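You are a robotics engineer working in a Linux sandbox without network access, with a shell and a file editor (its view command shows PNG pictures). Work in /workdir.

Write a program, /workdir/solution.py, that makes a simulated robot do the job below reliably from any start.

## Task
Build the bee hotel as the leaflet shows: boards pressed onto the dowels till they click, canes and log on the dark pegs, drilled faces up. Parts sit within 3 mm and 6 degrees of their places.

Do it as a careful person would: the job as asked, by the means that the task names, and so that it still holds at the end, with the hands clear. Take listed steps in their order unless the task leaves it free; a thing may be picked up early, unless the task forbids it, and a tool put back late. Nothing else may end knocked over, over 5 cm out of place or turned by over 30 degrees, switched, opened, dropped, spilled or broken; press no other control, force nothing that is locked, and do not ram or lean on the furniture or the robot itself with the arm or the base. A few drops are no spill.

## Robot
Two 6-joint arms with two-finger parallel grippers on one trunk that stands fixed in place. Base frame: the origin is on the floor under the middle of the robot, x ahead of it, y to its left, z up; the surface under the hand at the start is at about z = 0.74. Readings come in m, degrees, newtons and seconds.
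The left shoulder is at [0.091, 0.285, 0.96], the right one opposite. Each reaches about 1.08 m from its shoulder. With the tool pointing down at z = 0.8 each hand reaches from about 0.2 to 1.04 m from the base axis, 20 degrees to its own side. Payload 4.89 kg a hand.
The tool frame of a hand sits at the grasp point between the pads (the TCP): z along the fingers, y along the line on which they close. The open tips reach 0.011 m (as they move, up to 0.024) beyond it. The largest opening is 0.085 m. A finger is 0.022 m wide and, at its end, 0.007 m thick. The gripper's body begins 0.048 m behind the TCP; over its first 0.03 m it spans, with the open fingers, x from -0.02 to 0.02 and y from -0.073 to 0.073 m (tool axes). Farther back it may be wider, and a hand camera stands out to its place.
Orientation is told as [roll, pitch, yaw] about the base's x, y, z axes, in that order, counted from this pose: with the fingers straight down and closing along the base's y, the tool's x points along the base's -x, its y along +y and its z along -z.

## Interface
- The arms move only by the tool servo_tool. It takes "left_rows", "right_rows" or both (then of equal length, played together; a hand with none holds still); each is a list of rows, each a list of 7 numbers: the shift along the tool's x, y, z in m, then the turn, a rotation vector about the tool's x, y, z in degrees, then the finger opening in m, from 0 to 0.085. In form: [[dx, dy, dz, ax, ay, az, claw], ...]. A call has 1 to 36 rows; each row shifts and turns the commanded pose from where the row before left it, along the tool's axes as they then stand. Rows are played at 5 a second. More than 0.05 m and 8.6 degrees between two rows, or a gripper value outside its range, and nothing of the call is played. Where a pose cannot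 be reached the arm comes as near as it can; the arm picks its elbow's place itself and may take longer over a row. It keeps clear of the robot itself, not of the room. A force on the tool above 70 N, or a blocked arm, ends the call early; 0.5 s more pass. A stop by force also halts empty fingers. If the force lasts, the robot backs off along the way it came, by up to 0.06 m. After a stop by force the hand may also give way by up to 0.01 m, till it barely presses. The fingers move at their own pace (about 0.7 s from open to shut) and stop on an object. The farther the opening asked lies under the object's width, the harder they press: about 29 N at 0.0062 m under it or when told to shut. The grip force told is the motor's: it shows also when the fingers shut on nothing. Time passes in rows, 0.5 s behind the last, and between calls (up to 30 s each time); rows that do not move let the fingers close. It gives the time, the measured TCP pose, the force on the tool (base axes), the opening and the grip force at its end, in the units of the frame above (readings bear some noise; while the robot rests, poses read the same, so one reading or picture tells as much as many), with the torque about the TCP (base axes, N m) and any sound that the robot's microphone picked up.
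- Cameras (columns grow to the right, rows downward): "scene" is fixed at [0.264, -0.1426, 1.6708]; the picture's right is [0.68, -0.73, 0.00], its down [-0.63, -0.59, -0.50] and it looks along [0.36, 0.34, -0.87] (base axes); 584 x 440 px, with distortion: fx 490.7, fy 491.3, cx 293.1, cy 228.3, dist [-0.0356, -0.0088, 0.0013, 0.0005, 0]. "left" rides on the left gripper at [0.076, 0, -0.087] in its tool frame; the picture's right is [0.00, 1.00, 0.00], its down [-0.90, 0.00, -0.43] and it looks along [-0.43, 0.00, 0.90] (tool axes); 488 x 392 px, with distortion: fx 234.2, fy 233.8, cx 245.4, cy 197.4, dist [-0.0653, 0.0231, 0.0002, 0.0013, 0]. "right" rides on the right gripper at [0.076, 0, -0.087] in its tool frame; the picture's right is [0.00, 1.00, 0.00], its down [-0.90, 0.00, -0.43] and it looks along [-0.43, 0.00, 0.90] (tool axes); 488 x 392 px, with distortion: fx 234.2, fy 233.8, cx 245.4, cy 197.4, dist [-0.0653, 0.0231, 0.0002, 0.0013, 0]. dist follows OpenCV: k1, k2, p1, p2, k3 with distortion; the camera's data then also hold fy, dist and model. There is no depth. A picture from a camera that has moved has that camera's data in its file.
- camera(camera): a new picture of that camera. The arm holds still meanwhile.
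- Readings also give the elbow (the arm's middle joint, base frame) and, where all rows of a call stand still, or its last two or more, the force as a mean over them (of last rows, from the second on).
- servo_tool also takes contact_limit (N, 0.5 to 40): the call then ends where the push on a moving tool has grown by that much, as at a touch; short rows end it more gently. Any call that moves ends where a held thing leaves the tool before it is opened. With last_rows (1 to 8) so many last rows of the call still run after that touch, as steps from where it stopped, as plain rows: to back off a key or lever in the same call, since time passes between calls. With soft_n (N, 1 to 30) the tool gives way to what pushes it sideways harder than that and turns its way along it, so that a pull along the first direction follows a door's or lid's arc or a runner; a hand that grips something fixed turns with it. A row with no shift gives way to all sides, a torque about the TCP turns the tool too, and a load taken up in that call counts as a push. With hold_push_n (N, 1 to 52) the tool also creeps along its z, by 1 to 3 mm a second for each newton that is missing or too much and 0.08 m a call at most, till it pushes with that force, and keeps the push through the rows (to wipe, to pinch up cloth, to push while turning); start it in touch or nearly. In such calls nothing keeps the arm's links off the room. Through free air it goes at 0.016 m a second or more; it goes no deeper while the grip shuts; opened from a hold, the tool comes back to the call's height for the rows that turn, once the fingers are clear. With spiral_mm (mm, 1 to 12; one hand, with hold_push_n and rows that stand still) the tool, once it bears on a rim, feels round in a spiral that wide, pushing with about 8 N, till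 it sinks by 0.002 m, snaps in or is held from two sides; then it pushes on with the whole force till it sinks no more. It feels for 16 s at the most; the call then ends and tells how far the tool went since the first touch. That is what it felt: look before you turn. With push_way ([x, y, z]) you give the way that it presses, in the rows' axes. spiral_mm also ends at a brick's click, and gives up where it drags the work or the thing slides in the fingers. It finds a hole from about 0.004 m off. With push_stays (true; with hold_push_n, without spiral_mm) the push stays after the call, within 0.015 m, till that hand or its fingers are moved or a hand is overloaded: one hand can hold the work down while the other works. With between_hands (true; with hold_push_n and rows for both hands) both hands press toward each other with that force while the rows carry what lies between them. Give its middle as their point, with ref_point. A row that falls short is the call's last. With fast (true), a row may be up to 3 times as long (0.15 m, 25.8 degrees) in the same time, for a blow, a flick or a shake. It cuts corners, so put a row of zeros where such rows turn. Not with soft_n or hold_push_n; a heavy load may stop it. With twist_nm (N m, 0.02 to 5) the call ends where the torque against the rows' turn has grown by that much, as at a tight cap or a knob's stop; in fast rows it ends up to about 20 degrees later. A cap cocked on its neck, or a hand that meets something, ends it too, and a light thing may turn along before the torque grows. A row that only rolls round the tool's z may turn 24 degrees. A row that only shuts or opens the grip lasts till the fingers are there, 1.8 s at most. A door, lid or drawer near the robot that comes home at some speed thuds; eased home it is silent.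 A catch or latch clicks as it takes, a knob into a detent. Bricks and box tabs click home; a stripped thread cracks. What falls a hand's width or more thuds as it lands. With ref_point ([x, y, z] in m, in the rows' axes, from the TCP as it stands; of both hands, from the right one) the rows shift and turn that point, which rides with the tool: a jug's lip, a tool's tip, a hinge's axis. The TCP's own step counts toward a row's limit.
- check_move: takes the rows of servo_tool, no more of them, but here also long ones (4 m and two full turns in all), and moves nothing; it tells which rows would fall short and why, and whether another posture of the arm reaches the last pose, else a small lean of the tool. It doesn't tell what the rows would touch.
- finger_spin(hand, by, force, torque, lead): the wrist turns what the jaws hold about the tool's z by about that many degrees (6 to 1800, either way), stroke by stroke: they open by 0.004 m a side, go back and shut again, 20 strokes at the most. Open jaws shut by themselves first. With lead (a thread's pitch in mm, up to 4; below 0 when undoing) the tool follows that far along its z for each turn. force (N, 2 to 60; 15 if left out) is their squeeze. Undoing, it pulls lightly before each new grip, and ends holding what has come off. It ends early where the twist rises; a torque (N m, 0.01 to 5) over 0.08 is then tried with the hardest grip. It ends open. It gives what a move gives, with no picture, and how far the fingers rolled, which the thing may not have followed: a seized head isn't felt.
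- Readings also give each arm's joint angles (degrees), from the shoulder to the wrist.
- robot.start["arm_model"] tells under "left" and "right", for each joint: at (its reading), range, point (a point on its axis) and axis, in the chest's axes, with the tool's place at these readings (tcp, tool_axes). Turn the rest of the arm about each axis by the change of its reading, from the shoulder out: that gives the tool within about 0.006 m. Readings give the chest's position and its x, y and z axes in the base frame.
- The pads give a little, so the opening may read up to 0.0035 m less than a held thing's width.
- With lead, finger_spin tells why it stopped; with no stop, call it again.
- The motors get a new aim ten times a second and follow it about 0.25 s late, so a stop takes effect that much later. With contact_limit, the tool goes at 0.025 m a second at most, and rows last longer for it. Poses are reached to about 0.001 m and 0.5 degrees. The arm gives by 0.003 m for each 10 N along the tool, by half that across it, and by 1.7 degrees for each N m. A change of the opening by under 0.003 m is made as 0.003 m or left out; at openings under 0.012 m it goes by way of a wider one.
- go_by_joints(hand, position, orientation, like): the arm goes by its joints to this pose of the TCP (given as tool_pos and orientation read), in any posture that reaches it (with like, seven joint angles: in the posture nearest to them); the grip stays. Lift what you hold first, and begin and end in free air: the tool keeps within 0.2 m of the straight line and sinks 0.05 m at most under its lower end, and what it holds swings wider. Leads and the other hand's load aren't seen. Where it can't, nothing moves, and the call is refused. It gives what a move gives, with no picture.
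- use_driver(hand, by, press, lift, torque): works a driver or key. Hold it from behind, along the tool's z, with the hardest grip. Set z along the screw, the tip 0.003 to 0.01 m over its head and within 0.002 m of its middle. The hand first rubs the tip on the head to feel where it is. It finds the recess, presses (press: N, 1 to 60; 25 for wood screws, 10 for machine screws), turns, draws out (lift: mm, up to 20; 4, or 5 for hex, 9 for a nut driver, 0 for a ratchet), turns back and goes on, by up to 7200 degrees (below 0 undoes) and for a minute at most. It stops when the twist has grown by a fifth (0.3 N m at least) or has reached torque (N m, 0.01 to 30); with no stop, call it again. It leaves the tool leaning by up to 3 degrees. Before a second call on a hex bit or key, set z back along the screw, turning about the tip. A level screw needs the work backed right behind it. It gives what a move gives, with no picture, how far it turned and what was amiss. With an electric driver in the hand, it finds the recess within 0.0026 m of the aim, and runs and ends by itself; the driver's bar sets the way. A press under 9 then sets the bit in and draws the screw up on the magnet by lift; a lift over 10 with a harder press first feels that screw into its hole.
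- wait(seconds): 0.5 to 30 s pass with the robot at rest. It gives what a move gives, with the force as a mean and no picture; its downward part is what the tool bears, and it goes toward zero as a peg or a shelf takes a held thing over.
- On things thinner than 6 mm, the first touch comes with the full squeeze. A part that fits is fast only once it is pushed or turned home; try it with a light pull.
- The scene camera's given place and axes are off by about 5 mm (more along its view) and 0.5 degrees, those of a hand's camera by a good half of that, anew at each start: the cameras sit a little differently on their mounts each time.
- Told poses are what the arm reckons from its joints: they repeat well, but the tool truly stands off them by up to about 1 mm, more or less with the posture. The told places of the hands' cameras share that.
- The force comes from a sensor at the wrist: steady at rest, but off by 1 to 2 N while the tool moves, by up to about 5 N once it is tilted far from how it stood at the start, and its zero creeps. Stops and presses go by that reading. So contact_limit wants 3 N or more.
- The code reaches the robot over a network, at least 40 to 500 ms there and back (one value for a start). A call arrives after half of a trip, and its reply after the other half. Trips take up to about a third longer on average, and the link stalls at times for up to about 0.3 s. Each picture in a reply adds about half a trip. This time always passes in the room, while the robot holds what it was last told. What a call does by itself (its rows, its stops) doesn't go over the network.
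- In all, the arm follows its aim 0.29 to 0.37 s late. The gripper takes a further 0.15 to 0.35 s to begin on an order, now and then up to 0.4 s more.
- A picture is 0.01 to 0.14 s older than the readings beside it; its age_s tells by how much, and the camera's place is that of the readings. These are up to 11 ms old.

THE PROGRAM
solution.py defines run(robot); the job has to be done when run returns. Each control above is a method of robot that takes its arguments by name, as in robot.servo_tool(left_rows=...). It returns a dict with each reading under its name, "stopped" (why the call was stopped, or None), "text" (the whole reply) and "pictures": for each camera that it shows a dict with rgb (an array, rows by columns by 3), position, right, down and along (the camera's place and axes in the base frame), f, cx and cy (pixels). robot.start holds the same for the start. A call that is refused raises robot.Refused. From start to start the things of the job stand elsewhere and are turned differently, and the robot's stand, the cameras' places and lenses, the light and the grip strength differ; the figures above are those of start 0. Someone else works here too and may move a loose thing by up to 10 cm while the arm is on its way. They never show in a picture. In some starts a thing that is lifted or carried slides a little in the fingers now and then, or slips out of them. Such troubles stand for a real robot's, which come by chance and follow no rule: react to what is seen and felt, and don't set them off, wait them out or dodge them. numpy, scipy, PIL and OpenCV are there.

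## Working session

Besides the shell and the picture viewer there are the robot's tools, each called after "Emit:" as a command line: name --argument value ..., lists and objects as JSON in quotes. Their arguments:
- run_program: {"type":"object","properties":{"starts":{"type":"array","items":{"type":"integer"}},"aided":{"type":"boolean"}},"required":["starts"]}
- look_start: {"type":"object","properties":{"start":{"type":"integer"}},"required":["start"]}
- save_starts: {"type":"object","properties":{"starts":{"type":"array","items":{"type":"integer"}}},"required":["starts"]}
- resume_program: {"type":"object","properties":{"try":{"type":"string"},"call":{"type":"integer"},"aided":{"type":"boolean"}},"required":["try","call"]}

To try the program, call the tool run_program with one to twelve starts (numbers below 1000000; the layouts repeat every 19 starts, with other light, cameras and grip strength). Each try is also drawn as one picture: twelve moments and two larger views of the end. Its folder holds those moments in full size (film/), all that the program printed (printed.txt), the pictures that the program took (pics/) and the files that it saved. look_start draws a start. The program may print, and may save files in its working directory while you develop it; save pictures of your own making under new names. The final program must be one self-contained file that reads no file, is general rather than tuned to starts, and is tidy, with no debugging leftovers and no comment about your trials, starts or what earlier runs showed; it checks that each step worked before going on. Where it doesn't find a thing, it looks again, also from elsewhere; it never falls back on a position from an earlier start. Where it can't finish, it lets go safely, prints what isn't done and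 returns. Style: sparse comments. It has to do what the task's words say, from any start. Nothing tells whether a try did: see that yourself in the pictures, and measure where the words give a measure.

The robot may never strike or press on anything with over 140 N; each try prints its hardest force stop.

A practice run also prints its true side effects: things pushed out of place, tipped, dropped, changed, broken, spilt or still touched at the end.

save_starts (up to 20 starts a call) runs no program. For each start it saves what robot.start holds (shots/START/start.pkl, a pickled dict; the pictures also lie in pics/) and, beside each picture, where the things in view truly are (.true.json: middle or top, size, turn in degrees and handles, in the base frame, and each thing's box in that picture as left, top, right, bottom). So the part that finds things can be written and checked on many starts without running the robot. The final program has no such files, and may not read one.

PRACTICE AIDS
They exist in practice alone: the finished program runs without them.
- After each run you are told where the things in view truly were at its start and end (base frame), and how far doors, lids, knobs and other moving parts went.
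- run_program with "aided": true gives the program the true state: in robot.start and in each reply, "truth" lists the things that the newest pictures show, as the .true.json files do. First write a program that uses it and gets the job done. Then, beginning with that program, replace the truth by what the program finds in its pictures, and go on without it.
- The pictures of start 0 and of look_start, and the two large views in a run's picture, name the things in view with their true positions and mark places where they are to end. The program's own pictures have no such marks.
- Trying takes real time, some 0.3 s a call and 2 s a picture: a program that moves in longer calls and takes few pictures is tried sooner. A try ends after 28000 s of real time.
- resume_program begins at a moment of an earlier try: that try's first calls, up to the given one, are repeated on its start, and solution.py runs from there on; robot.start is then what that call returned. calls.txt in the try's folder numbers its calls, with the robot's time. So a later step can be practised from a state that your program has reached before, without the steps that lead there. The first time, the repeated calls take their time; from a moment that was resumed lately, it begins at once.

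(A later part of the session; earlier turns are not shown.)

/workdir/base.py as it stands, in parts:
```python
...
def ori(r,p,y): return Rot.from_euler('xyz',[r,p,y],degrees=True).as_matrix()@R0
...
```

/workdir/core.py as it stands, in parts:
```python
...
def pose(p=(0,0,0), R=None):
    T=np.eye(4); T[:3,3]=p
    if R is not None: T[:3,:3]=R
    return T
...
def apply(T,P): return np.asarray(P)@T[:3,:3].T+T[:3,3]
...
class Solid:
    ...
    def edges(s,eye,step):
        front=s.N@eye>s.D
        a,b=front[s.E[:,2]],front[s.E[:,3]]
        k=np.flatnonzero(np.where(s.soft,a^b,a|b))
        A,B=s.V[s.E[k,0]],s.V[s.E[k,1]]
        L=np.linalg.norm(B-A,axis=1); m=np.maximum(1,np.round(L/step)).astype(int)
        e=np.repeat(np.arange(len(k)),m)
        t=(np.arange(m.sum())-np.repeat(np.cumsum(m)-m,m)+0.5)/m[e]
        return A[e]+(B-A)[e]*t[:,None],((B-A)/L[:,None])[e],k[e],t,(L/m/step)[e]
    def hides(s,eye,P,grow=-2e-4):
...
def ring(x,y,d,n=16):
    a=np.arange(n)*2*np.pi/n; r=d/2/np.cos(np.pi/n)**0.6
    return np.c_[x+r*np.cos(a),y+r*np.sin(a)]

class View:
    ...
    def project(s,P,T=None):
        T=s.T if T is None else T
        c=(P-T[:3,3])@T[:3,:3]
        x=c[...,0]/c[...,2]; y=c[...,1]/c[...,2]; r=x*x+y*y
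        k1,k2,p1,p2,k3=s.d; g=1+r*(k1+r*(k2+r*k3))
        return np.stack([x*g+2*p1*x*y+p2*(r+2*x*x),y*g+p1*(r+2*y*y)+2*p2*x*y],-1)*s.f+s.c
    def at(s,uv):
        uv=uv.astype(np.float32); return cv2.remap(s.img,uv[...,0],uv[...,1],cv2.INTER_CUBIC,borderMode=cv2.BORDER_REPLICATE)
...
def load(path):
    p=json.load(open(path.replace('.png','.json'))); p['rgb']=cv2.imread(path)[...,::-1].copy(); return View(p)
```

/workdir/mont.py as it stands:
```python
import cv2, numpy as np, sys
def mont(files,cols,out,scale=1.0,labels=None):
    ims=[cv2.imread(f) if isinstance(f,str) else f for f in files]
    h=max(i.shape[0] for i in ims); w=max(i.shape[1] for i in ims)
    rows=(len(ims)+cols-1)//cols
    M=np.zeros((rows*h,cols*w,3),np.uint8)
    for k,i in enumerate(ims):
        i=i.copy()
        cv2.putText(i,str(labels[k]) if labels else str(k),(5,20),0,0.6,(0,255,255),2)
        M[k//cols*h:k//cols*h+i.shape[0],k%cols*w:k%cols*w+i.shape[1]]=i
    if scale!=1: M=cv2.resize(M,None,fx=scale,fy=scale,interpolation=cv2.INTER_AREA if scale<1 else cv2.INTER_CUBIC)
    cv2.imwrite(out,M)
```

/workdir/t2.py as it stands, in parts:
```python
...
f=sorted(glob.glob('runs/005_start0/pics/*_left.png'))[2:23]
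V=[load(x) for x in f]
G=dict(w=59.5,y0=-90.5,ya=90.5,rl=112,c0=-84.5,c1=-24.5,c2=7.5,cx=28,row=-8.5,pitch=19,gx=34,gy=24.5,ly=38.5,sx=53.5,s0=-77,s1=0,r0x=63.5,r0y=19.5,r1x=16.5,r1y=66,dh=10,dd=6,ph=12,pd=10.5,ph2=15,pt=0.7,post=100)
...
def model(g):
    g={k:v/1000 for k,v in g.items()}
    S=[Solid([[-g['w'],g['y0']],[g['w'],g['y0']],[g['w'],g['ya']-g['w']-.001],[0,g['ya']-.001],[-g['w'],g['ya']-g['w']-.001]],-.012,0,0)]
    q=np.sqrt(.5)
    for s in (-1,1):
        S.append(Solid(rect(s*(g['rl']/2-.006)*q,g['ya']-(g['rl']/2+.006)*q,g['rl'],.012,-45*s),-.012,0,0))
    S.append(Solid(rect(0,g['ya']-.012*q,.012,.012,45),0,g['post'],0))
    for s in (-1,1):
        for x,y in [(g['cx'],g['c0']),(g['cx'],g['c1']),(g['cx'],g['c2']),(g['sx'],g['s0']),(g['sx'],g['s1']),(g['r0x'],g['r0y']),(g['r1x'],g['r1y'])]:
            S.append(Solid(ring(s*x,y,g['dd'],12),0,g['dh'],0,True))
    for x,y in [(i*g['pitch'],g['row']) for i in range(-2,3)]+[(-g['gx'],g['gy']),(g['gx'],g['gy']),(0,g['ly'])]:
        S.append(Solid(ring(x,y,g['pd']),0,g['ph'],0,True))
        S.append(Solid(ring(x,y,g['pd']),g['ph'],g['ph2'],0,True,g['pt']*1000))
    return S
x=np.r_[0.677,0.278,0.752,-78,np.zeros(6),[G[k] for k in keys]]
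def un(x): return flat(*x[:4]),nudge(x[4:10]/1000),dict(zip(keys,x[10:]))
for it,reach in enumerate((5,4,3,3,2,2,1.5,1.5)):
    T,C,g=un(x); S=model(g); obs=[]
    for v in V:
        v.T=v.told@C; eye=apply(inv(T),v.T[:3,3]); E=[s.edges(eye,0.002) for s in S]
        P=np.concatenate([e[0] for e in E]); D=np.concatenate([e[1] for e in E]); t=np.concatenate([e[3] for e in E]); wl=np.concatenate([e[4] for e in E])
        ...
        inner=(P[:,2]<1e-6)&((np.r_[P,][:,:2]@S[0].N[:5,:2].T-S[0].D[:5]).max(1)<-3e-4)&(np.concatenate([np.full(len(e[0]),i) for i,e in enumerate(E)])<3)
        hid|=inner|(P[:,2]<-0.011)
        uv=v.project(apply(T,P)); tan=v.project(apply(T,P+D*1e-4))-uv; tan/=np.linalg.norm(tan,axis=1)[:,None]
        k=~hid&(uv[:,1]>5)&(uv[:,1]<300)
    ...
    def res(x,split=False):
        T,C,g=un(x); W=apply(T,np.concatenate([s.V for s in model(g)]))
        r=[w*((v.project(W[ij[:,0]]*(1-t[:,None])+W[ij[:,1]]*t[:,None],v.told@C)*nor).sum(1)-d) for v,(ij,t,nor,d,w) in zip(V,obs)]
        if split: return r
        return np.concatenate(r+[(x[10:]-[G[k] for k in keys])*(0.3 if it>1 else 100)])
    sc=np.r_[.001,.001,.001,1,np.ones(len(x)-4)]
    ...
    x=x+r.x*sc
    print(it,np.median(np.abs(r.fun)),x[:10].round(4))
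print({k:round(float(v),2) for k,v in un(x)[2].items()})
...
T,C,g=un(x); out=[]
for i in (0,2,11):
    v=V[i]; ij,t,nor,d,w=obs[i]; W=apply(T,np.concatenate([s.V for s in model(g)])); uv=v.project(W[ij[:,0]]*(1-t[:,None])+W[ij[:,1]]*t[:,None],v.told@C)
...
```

```bash
cd /workdir; sed 's/stopped in row[^]]*as the tool got/STOP/g' runs/006_start0/printed.txt | sed -n 3,40p | cut -c1-170; python3 -c "
from mont import *
import glob
f=sorted(glob.glob('runs/006_start0/pics/*.png'))[3:]
print([x[-13:-4] for x in f])
r=[x for x in f if 'right' in x]; l=[x for x in f if 'left' in x]
mont(r,4,'tmp/m0.png',1,[x[-13:-9] for x in r])
mont(l[-8:],4,'tmp/m1.png',1,[x[-12:-9] for x in l[-8:]])
"
```

```text
go [0.53  0.42  0.775] 6.7 None [0.5301, 0.4201, 0.7746] [-0.1, 0.1, -0.1] F [0.7, 0.4, 0.6] T [-0.05, 0.1, 0.02] g 0.0853 0.1 []
go [0.53  0.42  0.745] 10.2 STOP [0.53, 0.4199, 0.7506] [0.2, -0.2, 0.4] F [0.6, -0.1, 1.0] T [0.03, 0.06, 0.03] g 0.0853 0.1 ["STOP"]
 11.3 None [0.5299, 0.4198, 0.7507] [0.2, -0.3, 0.4] F [0.3, -0.2, 1.1] T [0.04, 0.05, 0.01] g 0.0853 0.0 []
go [0.53  0.42  0.775] 12.3 None [0.5298, 0.42, 0.7754] [-0.1, 0.1, -0.1] F [0.4, -0.1, -0.1] T [0.01, 0.05, 0.0] g 0.0853 0.1 []
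go [0.53  0.42  0.775] 14.6 None [0.5306, 0.4206, 0.7752] [-0.1, 0.1, -0.1] F [0.2, -0.4, -0.3] T [0.05, 0.0, 0.0] g 0.0505 0.0 []
go [0.53  0.42  0.745] 17.1 STOP [0.5305, 0.4206, 0.7609] [0.2, -0.2, -0.1] F [0.7, 0.1, 1.2] T [-0.02, 0.05, 0.02] g 0.0505 0.1 ["STOP"]
 18.3 None [0.5305, 0.4206, 0.761] [0.2, -0.2, -0.1] F [0.5, 0.0, 0.7] T [0.0, 0.06, 0.0] g 0.0505 0.3 []
go [0.53  0.42  0.775] 19.3 None [0.5303, 0.4193, 0.775] [-0.1, 0.1, -0.1] F [0.3, 0.2, -0.1] T [-0.01, 0.03, -0.01] g 0.0505 0.1 []
go [0.53  0.42  0.775] 21.5 None [0.5295, 0.4202, 0.7752] [-0.1, 0.1, -0.1] F [0.5, 0.2, -0.3] T [-0.03, 0.06, -0.01] g 0.0205 0.1 []
go [0.53  0.42  0.745] 23.7 STOP [0.5299, 0.4203, 0.764] [0.0, -0.1, 0.3] F [0.5, -0.2, 1.0] T [0.03, 0.05, 0.01] g 0.0205 0.0 ["STOP"]
 24.9 None [0.5299, 0.4203, 0.764] [0.1, -0.1, 0.3] F [0.3, -0.1, 0.6] T [0.02, 0.03, 0.01] g 0.0205 0.0 []
go [0.53  0.42  0.775] 25.9 None [0.5298, 0.4204, 0.7751] [0.1, -0.1, -0.2] F [0.2, -0.3, -0.2] T [0.05, 0.02, 0.0] g 0.0205 0.0 []
go [0.53  0.42  0.775] 27.5 None [0.5303, 0.4195, 0.7752] [0.1, -0.1, -0.2] F [0.3, 0.2, -0.1] T [-0.04, 0.03, -0.01] g 0.0 20.9 []
go [0.53  0.42  0.745] 29.9 STOP [0.5302, 0.4193, 0.7638] [0.0, 0.1, 0.3] F [0.8, -0.5, 0.7] T [0.06, 0.07, 0.03] g 0.0 21.3 ["STOP"]
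 31.1 None [0.5302, 0.4193, 0.7638] [0.0, 0.1, 0.3] F [0.5, -0.1, 0.2] T [0.0, 0.08, 0.02] g 0.0 21.2 []
go [0.53  0.42  0.775] 32.1 None [0.53, 0.4205, 0.7746] [0.0, 0.0, -0.2] F [0.1, -0.1, 0.2] T [0.01, 0.01, -0.01] g 0.0 20.9 []
go [0.53 0.42 1.  ] 34.2 None [0.5298, 0.4202, 1.0008] [-0.3, 0.0, -0.2] F [-0.2, -0.4, -0.2] T [0.05, -0.02, 0.0] g 0.0848 0.1 []
go [0.65 0.18 1.  ] 37.4 None [0.652, 0.1811, 0.9993] [0.0, 0.3, -89.6] F [0.1, 0.1, 0.0] T [-0.04, 0.02, 0.0] g 0.0848 0.0 []
go [ 0.65 -0.2   1.05] 40.4 None [0.6499, -0.1994, 1.0486] [-0.1, -29.6, 45.2] F [0.0, 0.0, 0.2] T [-0.05, 0.0, 0.06] g 0.0853 0.2 []
go [0.65   0.091  1.0221] 42.8 None [0.6489, 0.0911, 1.0231] [0.1, -65.2, 89.8] F [0.0, -0.5, -0.1] T [-0.01, -0.03, 0.01] g 0.0853 0.1 []
rows 45.2 None [0.652, 0.1812, 0.9993] [0.1, 0.1, -89.5] F [0.3, 0.1, -0.7] T [-0.01, 0.05, 0.0] g 0.05 0.1 []
rows 47.7 None [0.652, 0.1812, 0.9993] [0.1, 0.1, -89.5] F [0.1, -0.2, -0.3] T [0.02, 0.03, 0.0] g 0.02 0.1 []
rows 50.1 None [0.652, 0.1812, 0.9993] [0.1, 0.1, -89.5] F [0.2, -0.1, -0.2] T [0.0, 0.04, 0.0] g 0.0 23.1 []
go [0.65 0.18 1.  ] 53.8 None [0.6497, 0.1788, 0.9999] [0.3, 0.2, 0.1] F [-0.1, -0.2, 0.1] T [0.03, -0.02, -0.01] g 0.0 23.6 []
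go [0.7  0.45 0.95] 56.5 None [0.7013, 0.4504, 0.9489] [-0.1, -0.2, -18.3] F [-0.2, -0.6, 0.1] T [0.1, -0.04, 0.01] g 0.0853 0.0 []
{'name': 'cross board', 'centre': [0.701, 0.496, 0.783], 'size': [0.095, 0.012, 0.07], 'yaw': -108.0, 'tilt': 0, 'foot_top_z': [0.748, 0.818]}
go [0.701 0.496 0.873] 60.0 None [0.7008, 0.496, 0.8734] [0.1, 0.2, 72.0] F [0.4, -0.5, 0.0] T [0.06, 0.06, 0.01] g 0.0305 0.1 []
go [0.701 0.496 0.812] 61.2 None [0.7007, 0.4962, 0.8116] [0.0, -0.1, 71.9] F [0.2, 0.0, 0.4] T [0.0, 0.02, 0.01] g 0.0305 0.1 []
rows 63.1 None [0.7006, 0.4961, 0.8116] [-0.1, -0.2, 71.9] F [0.2, -0.3, 0.4] T [0.04, 0.04, 0.02] g 0.012 28.9 []
go [0.701 0.496 0.853] 65.8 None [0.7017, 0.4956, 0.8531] [0.1, 0.1, 72.3] F [-0.3, -0.2, -0.9] T [0.02, -0.05, 0.01] g 0.012 29.0 []
go [0.701 0.496 1.033] 67.7 None [0.7007, 0.4959, 1.0333] [-0.1, -0.1, 71.8] F [0.1, -0.1, -0.6] T [0.01, 0.02, 0.0] g 0.012 28.1 []
go [0.65 0.22 1.1 ] 70.5 None [0.6507, 0.2201, 1.1003] [-0.1, 0.4, 0.2] F [0.0, 0.3, -0.1] T [-0.06, 0.01, 0.0] g 0.012 28.6 []
go [0.65 0.2  1.1 ] 72.7 None [0.6496, 0.2, 1.1] [-29.9, -0.2, -0.2] F [0.5, -0.1, -0.7] T [-0.02, 0.07, -0.01] g 0.012 28.9 []
go [0.65 0.2  1.07] 74.6 None [0.6507, 0.1997, 1.0703] [-60.1, -0.1, -0.1] F [1.9, 0.0, -1.3] T [-0.14, 0.11, -0.22] g 0.012 28.5 []
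go [0.7  0.45 1.05] 78.1 None [0.6991, 0.4504, 1.0503] [0.0, -0.1, 71.9] F [-0.2, -0.6, -0.8] T [0.09, -0.03, 0.01] g 0.012 29.2 []
go [0.701 0.496 0.853] 80.1 None [0.7, 0.4961, 0.8529] [0.1, 0.1, 72.4] F [0.1, 0.0, -0.6] T [0.01, 0.01, 0.02] g 0.012 28.5 []
go [0.701 0.496 0.81 ] 83.2 STOP [0.7014, 0.4955, 0.8116] [0.0, -0.3, 71.9] F [0.1, 0.0, 0.7] T [-0.02, 0.02, 0.01] g 0.012 28.9 ["STOP"]
rows 84.8 None [0.7013, 0.4956, 0.8116] [0.0, -0.3, 71.9] F [0.0, -0.1, 0.1] T [0.0, 0.0, 0.0] g 0.03 0.0 []
['030_right', '032_right', '/033_left', '035_right', '/037_left', '039_right', '/040_left', '043_right', '/045_left', '/049_left', '/051_left', '/055_left', '/057_left', '058_right', '061_right', '063_right', '/076_left', '/078_left', '/080_left', '/083_left']
```

View /workdir/tmp/m0.png

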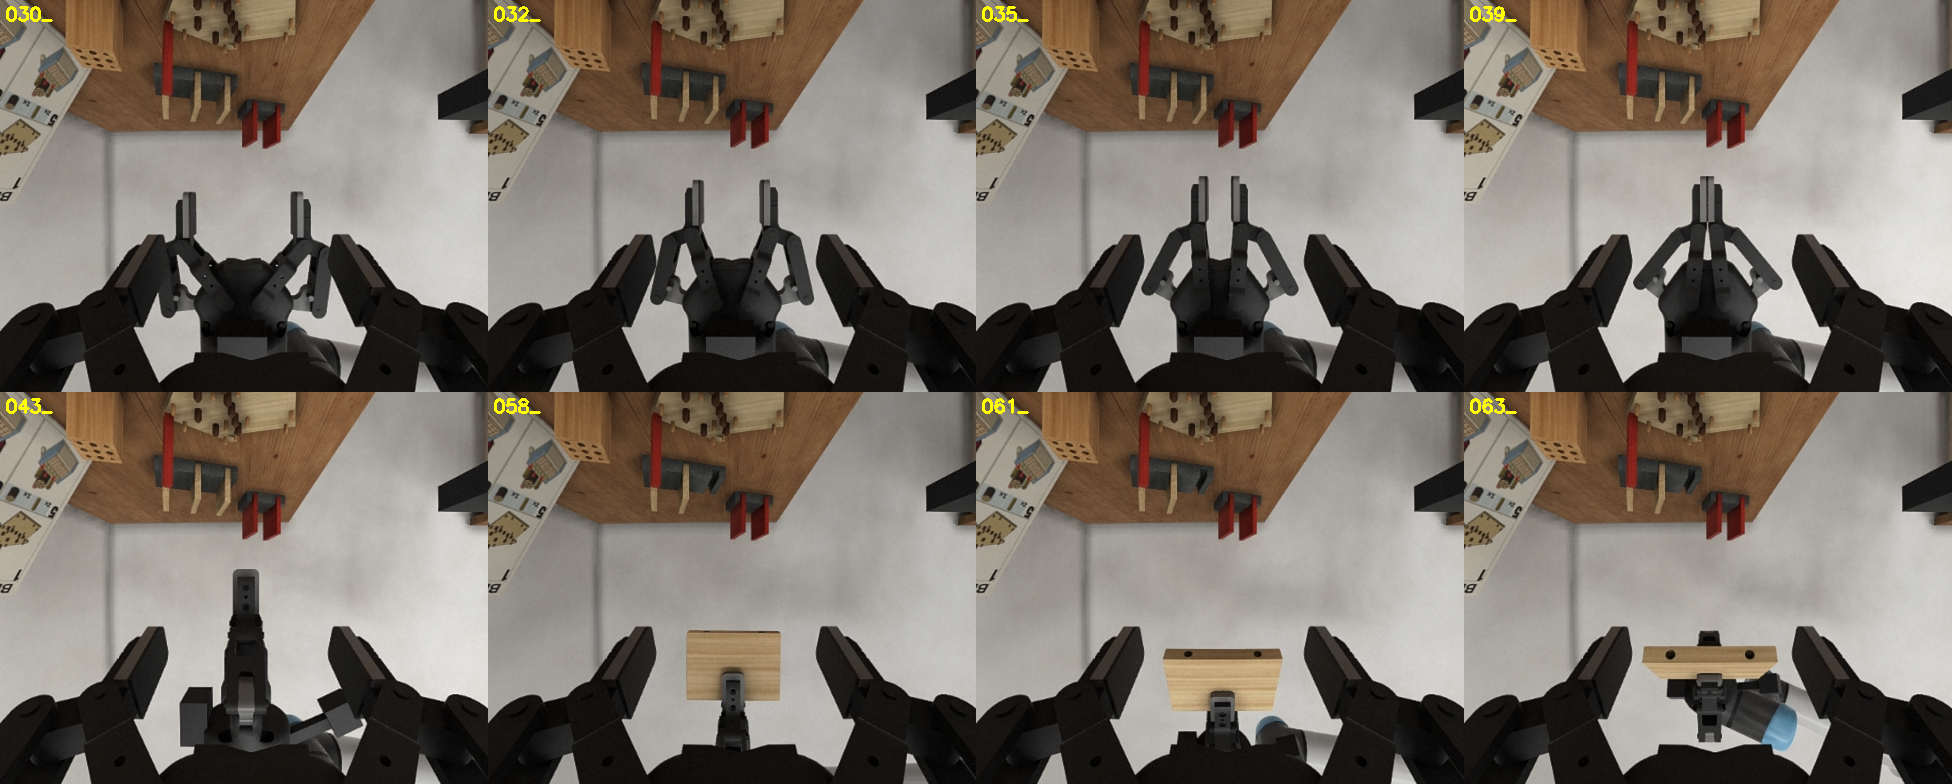

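View /workdir/tmp/m1.png

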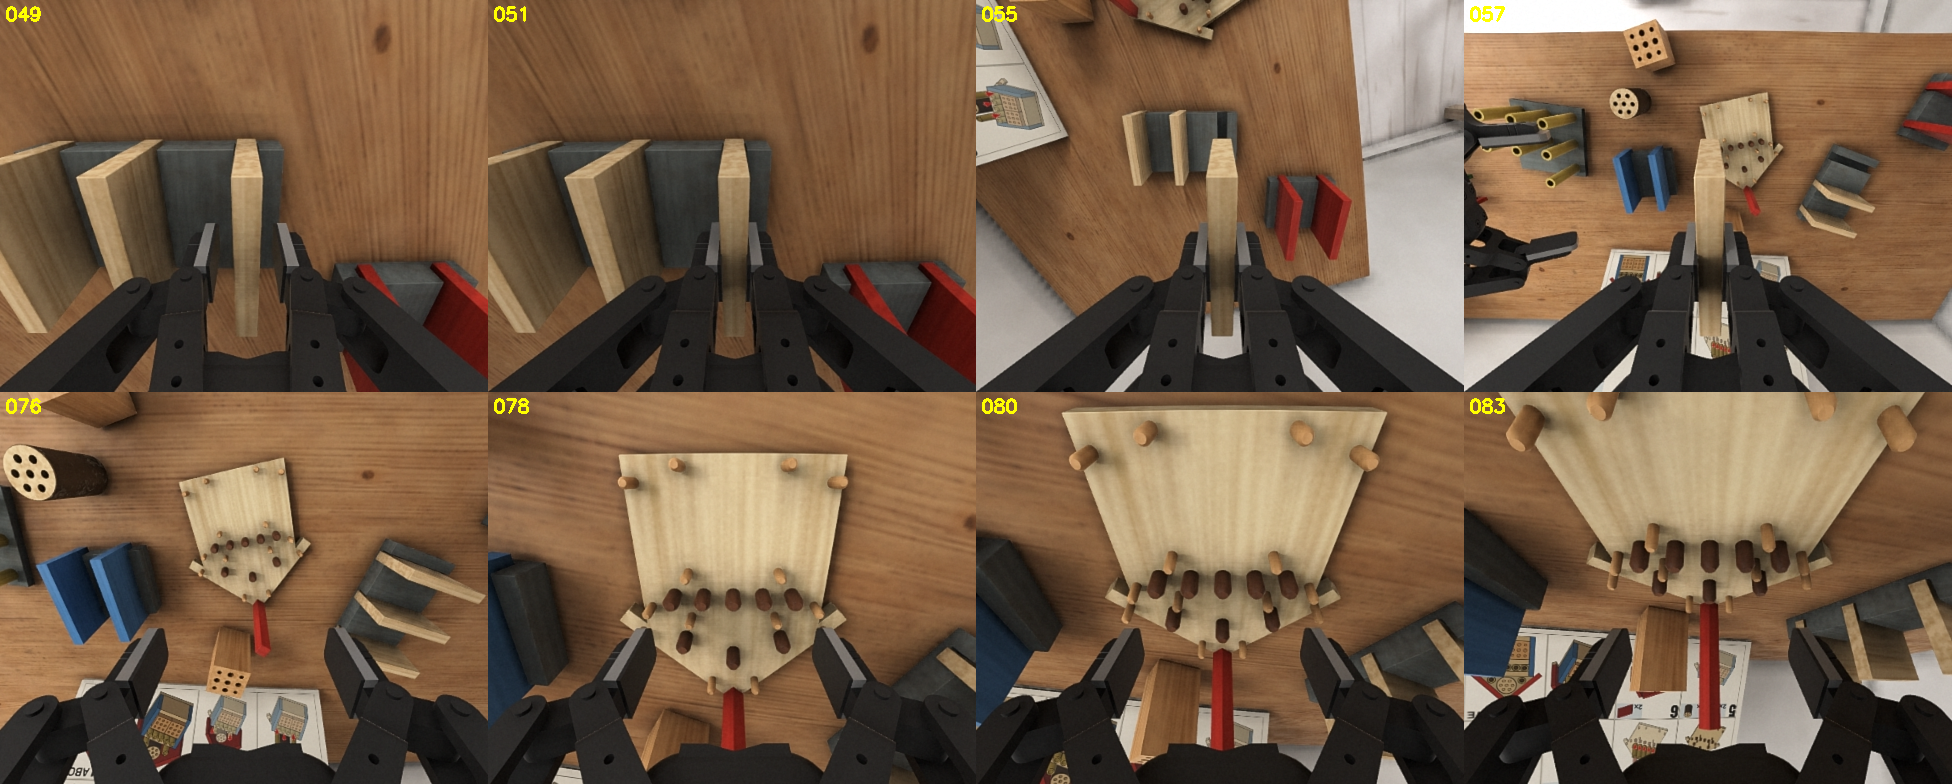

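```bash
cd /workdir; cat > t3.py <<'E'
from core import *
from mont import *
from base import ori
out=[]
S=3
def rectify(v,T,ax,us,vs,off=0):
    U,W=np.meshgrid(np.arange(us[0],us[1],1/S),np.arange(vs[0],vs[1],1/S))
    P=np.zeros(U.shape+(3,))+off; P[...,ax[0]]=U;P[...,ax[1]]=W
    m=v.at(v.project(apply(T,P/1000))); m=(255*(np.clip(m,0,255)/255)**0.7).astype(np.uint8)[...,::-1].copy()
    for g in range(-200,200,10):
        for x in range(-200,200,10):
            cv2.circle(m,(int((x-us[0])*S),int((g-vs[0])*S)),1 if (g%50 or x%50) else 2,(0,255,255) if g and x else (0,0,255),-1)
    return m
T=pose([0.652,0.1812,0.9993],ori(0.1,0.1,-89.5))
for n in ('030','032','035'):
    out.append(rectify(load(f'runs/006_start0/pics/{n}_right.png'),T,(1,2),(-80,80),(-120,40),8))
out.append(rectify(load(f'runs/006_start0/pics/043_right.png'),pose([0.6497,0.1788,0.9999],ori(.3,.2,.1)),(0,2),(-60,110),(-120,40),-8))
mont(out,4,'tmp/m0.png')
z=[cv2.resize(cv2.imread('runs/006_start0/pics/063_right.png')[240:300,170:330],None,fx=6,fy=6,interpolation=cv2.INTER_CUBIC),
cv2.resize(cv2.imread('runs/006_start0/pics/083_left.png')[125:185,130:290],None,fx=6,fy=6,interpolation=cv2.INTER_CUBIC)]
cv2.imwrite('tmp/m0.png',np.vstack([cv2.imread('tmp/m0.png')[:,:2040],np.pad(np.hstack(z),((0,0),(0,120),(0,0)))]))
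E
python3 t3.py
```

```text
(no output)
```

View /workdir/tmp/m0.png

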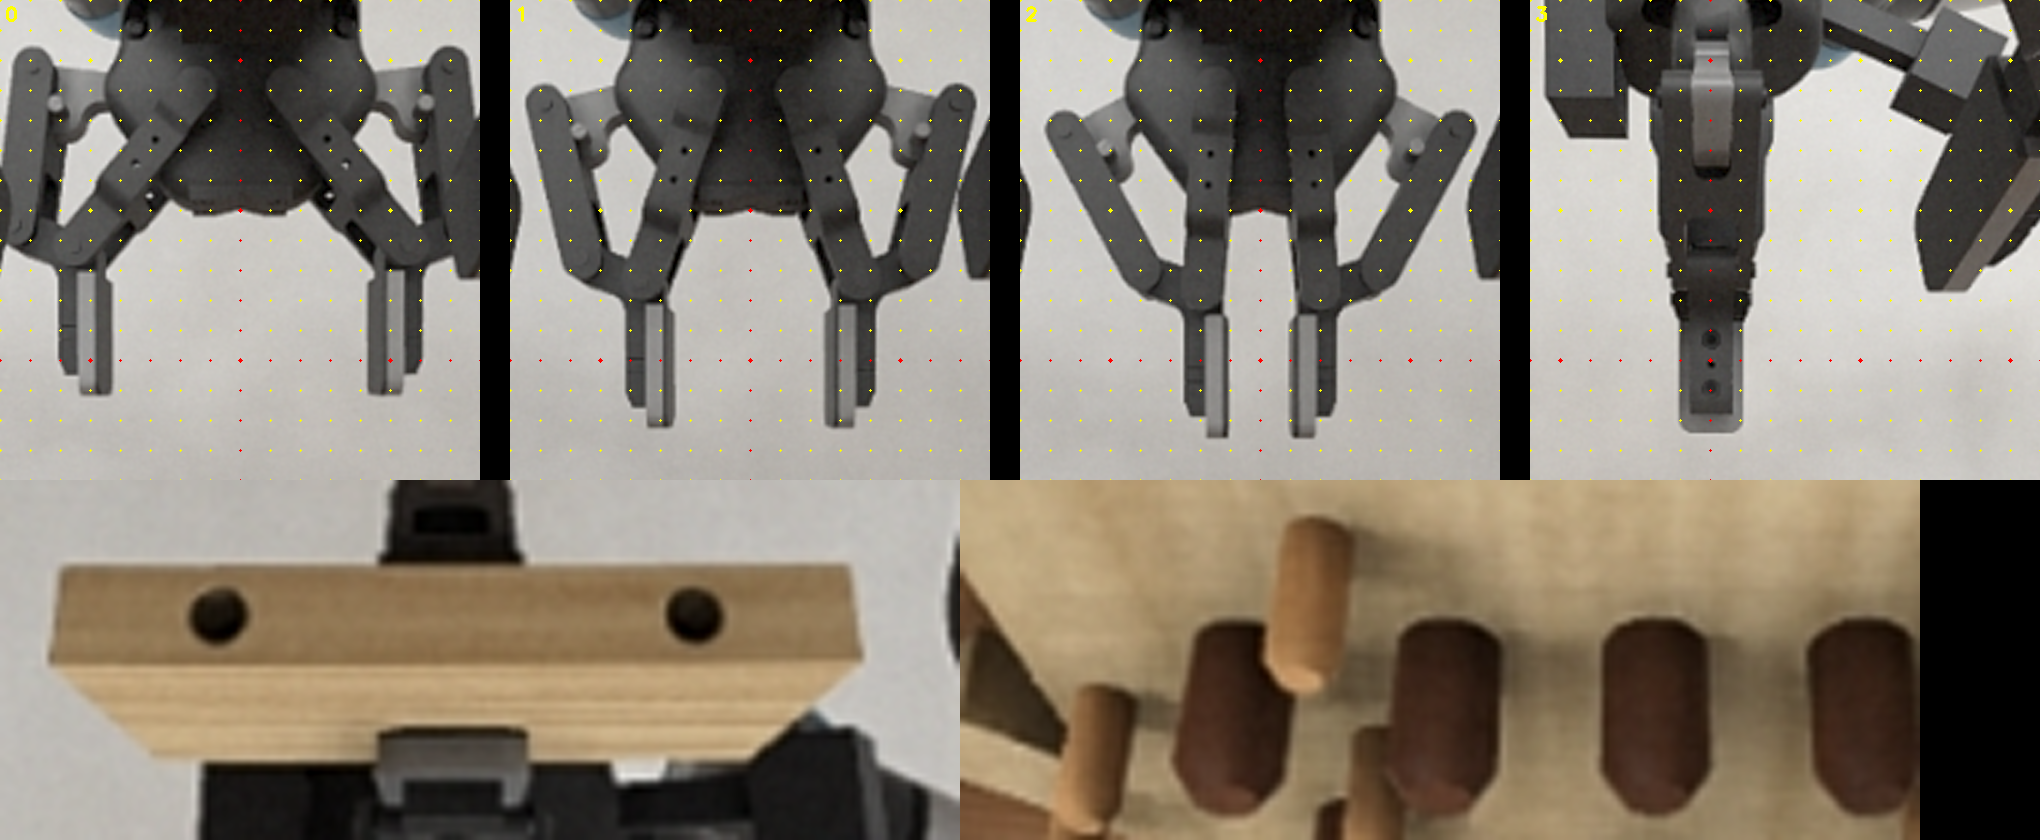

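```bash
cd /workdir; python3 - <<'E'
s=open('t2.py').read()
s=s.replace("V=[load(x) for x in f]","f=f[::2]+['runs/006_start0/pics/%s_left.png'%n for n in ('076','078','080','083','057')][:4]\nV=[load(x) for x in f]")
s=s.replace(s[s.index("G=dict"):s.index("keys=")],"G=dict(w=60,y0=-90.5,ya=90.5,rl=112.5,c0=-84.5,c1=-24.5,c2=7.5,cx=28,row=-8.5,pitch=19,gx=33.44,gy=24.5,ly=38.35,sx=54,s0=-76.5,s1=-.5,r0x=63.3,r0y=18.7,r1x=16.6,r1y=65.4,dh=13,dh2=15,dt=.6,dd=6,ph=12,pd=10,ph2=16,pt=0.5,post=100)\n")
s=s.replace("S.append(Solid(ring(s*x,y,g['dd'],12),0,g['dh'],0,True))","S.append(Solid(ring(s*x,y,g['dd'],12),0,g['dh'],0,True)); S.append(Solid(ring(s*x,y,g['dd'],12),g['dh'],g['dh2'],0,True,g['dt']*1000))")
s=s.replace("        return A","        return A").replace("E=[s.edges(eye,0.002) for s in S]","E=[s.edges(eye,0.002) for s in S]")
s=s.replace("hid|=inner|(P[:,2]<-0.011)","hid|=inner|(P[:,2]<-0.011)\n        hid|=np.concatenate([(i>3)&((s.E[e[2],3]==len(s.N)-1)&(i%2==0)|(s.E[e[2],3]==len(s.N)-2)&(i%2==1)) for i,(s,e) in enumerate(zip(S,E))])&(np.abs(np.einsum('ij,ij->i',D[:,:2],(eye-P)[:,:2]))<0.8*np.linalg.norm((eye-P)[:,:2],axis=1))")
s=s.replace("(0.3 if it>1 else 100)","np.where([k in 'dh dh2 dt dd ph pd ph2 pt'.split() for k in keys],0.5,1 if it>4 else 100)").replace("(5,4,3,3,2,2,1.5,1.5)","(5,4,3,2,2,2,1.5,1.5)").replace("for i in (0,2,11):","for i in (0,12,13):").replace("    print(it,np.median","    if it==4: print({k:round(float(v),2) for k,v in un(x)[2].items()})\n    if it in (4,7): print(it,np.median").replace("x=np.r_[0.677,0.278","np.set_printoptions(suppress=True)\nx=np.r_[0.677,0.280")
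open('t2.py','w').write(s)
E
time python3 t2.py
```

```text
{'w': 60.11, 'y0': -90.21, 'ya': 91.31, 'rl': 112.66, 'c0': -84.21, 'c1': -24.18, 'c2': 7.5, 'cx': 28.05, 'row': -8.34, 'pitch': 19.03, 'gx': 33.44, 'gy': 24.5, 'ly': 38.35, 'sx': 54.12, 's0': -76.5, 's1': -0.5, 'r0x': 63.3, 'r0y': 19.29, 'r1x': 16.6, 'r1y': 66.03, 'dh': 12.05, 'dh2': 14.22, 'dt': 0.63, 'dd': 5.78, 'ph': 4.79, 'pd': 9.47, 'ph2': 12.23, 'pt': 1.05, 'post': 100.0}
4 0.2020583821215638 [  0.6772   0.28     0.7518 -78.1619  -0.4116   0.0702  -3.379    3.7294
   2.3802   0.6285]
7 0.1832669266351279 [  0.6774   0.2801   0.7518 -78.1708  -0.3963   0.1363  -3.3767   4.0028
   2.3122   0.6906]
{'w': 60.12, 'y0': -90.47, 'ya': 91.07, 'rl': 112.68, 'c0': -84.42, 'c1': -24.35, 'c2': 7.25, 'cx': 28.07, 'row': -8.61, 'pitch': 19.04, 'gx': 33.47, 'gy': 24.22, 'ly': 38.02, 'sx': 54.17, 's0': -76.71, 's1': -0.57, 'r0x': 63.37, 'r0y': 19.08, 'r1x': 16.52, 'r1y': 65.89, 'dh': 11.41, 'dh2': 14.19, 'dt': 0.61, 'dd': 5.91, 'ph': 0.26, 'pd': 9.34, 'ph2': 12.24, 'pt': 1.06, 'post': 99.76}
[0.18, 0.16, 0.18, 0.22, 0.27, 0.21, 0.21, 0.19, 0.22, 0.16, 0.19, 0.16, 0.14, 0.17, 0.24]
real	0m47.197s
user	0m56.891s
sys	0m1.209s
```

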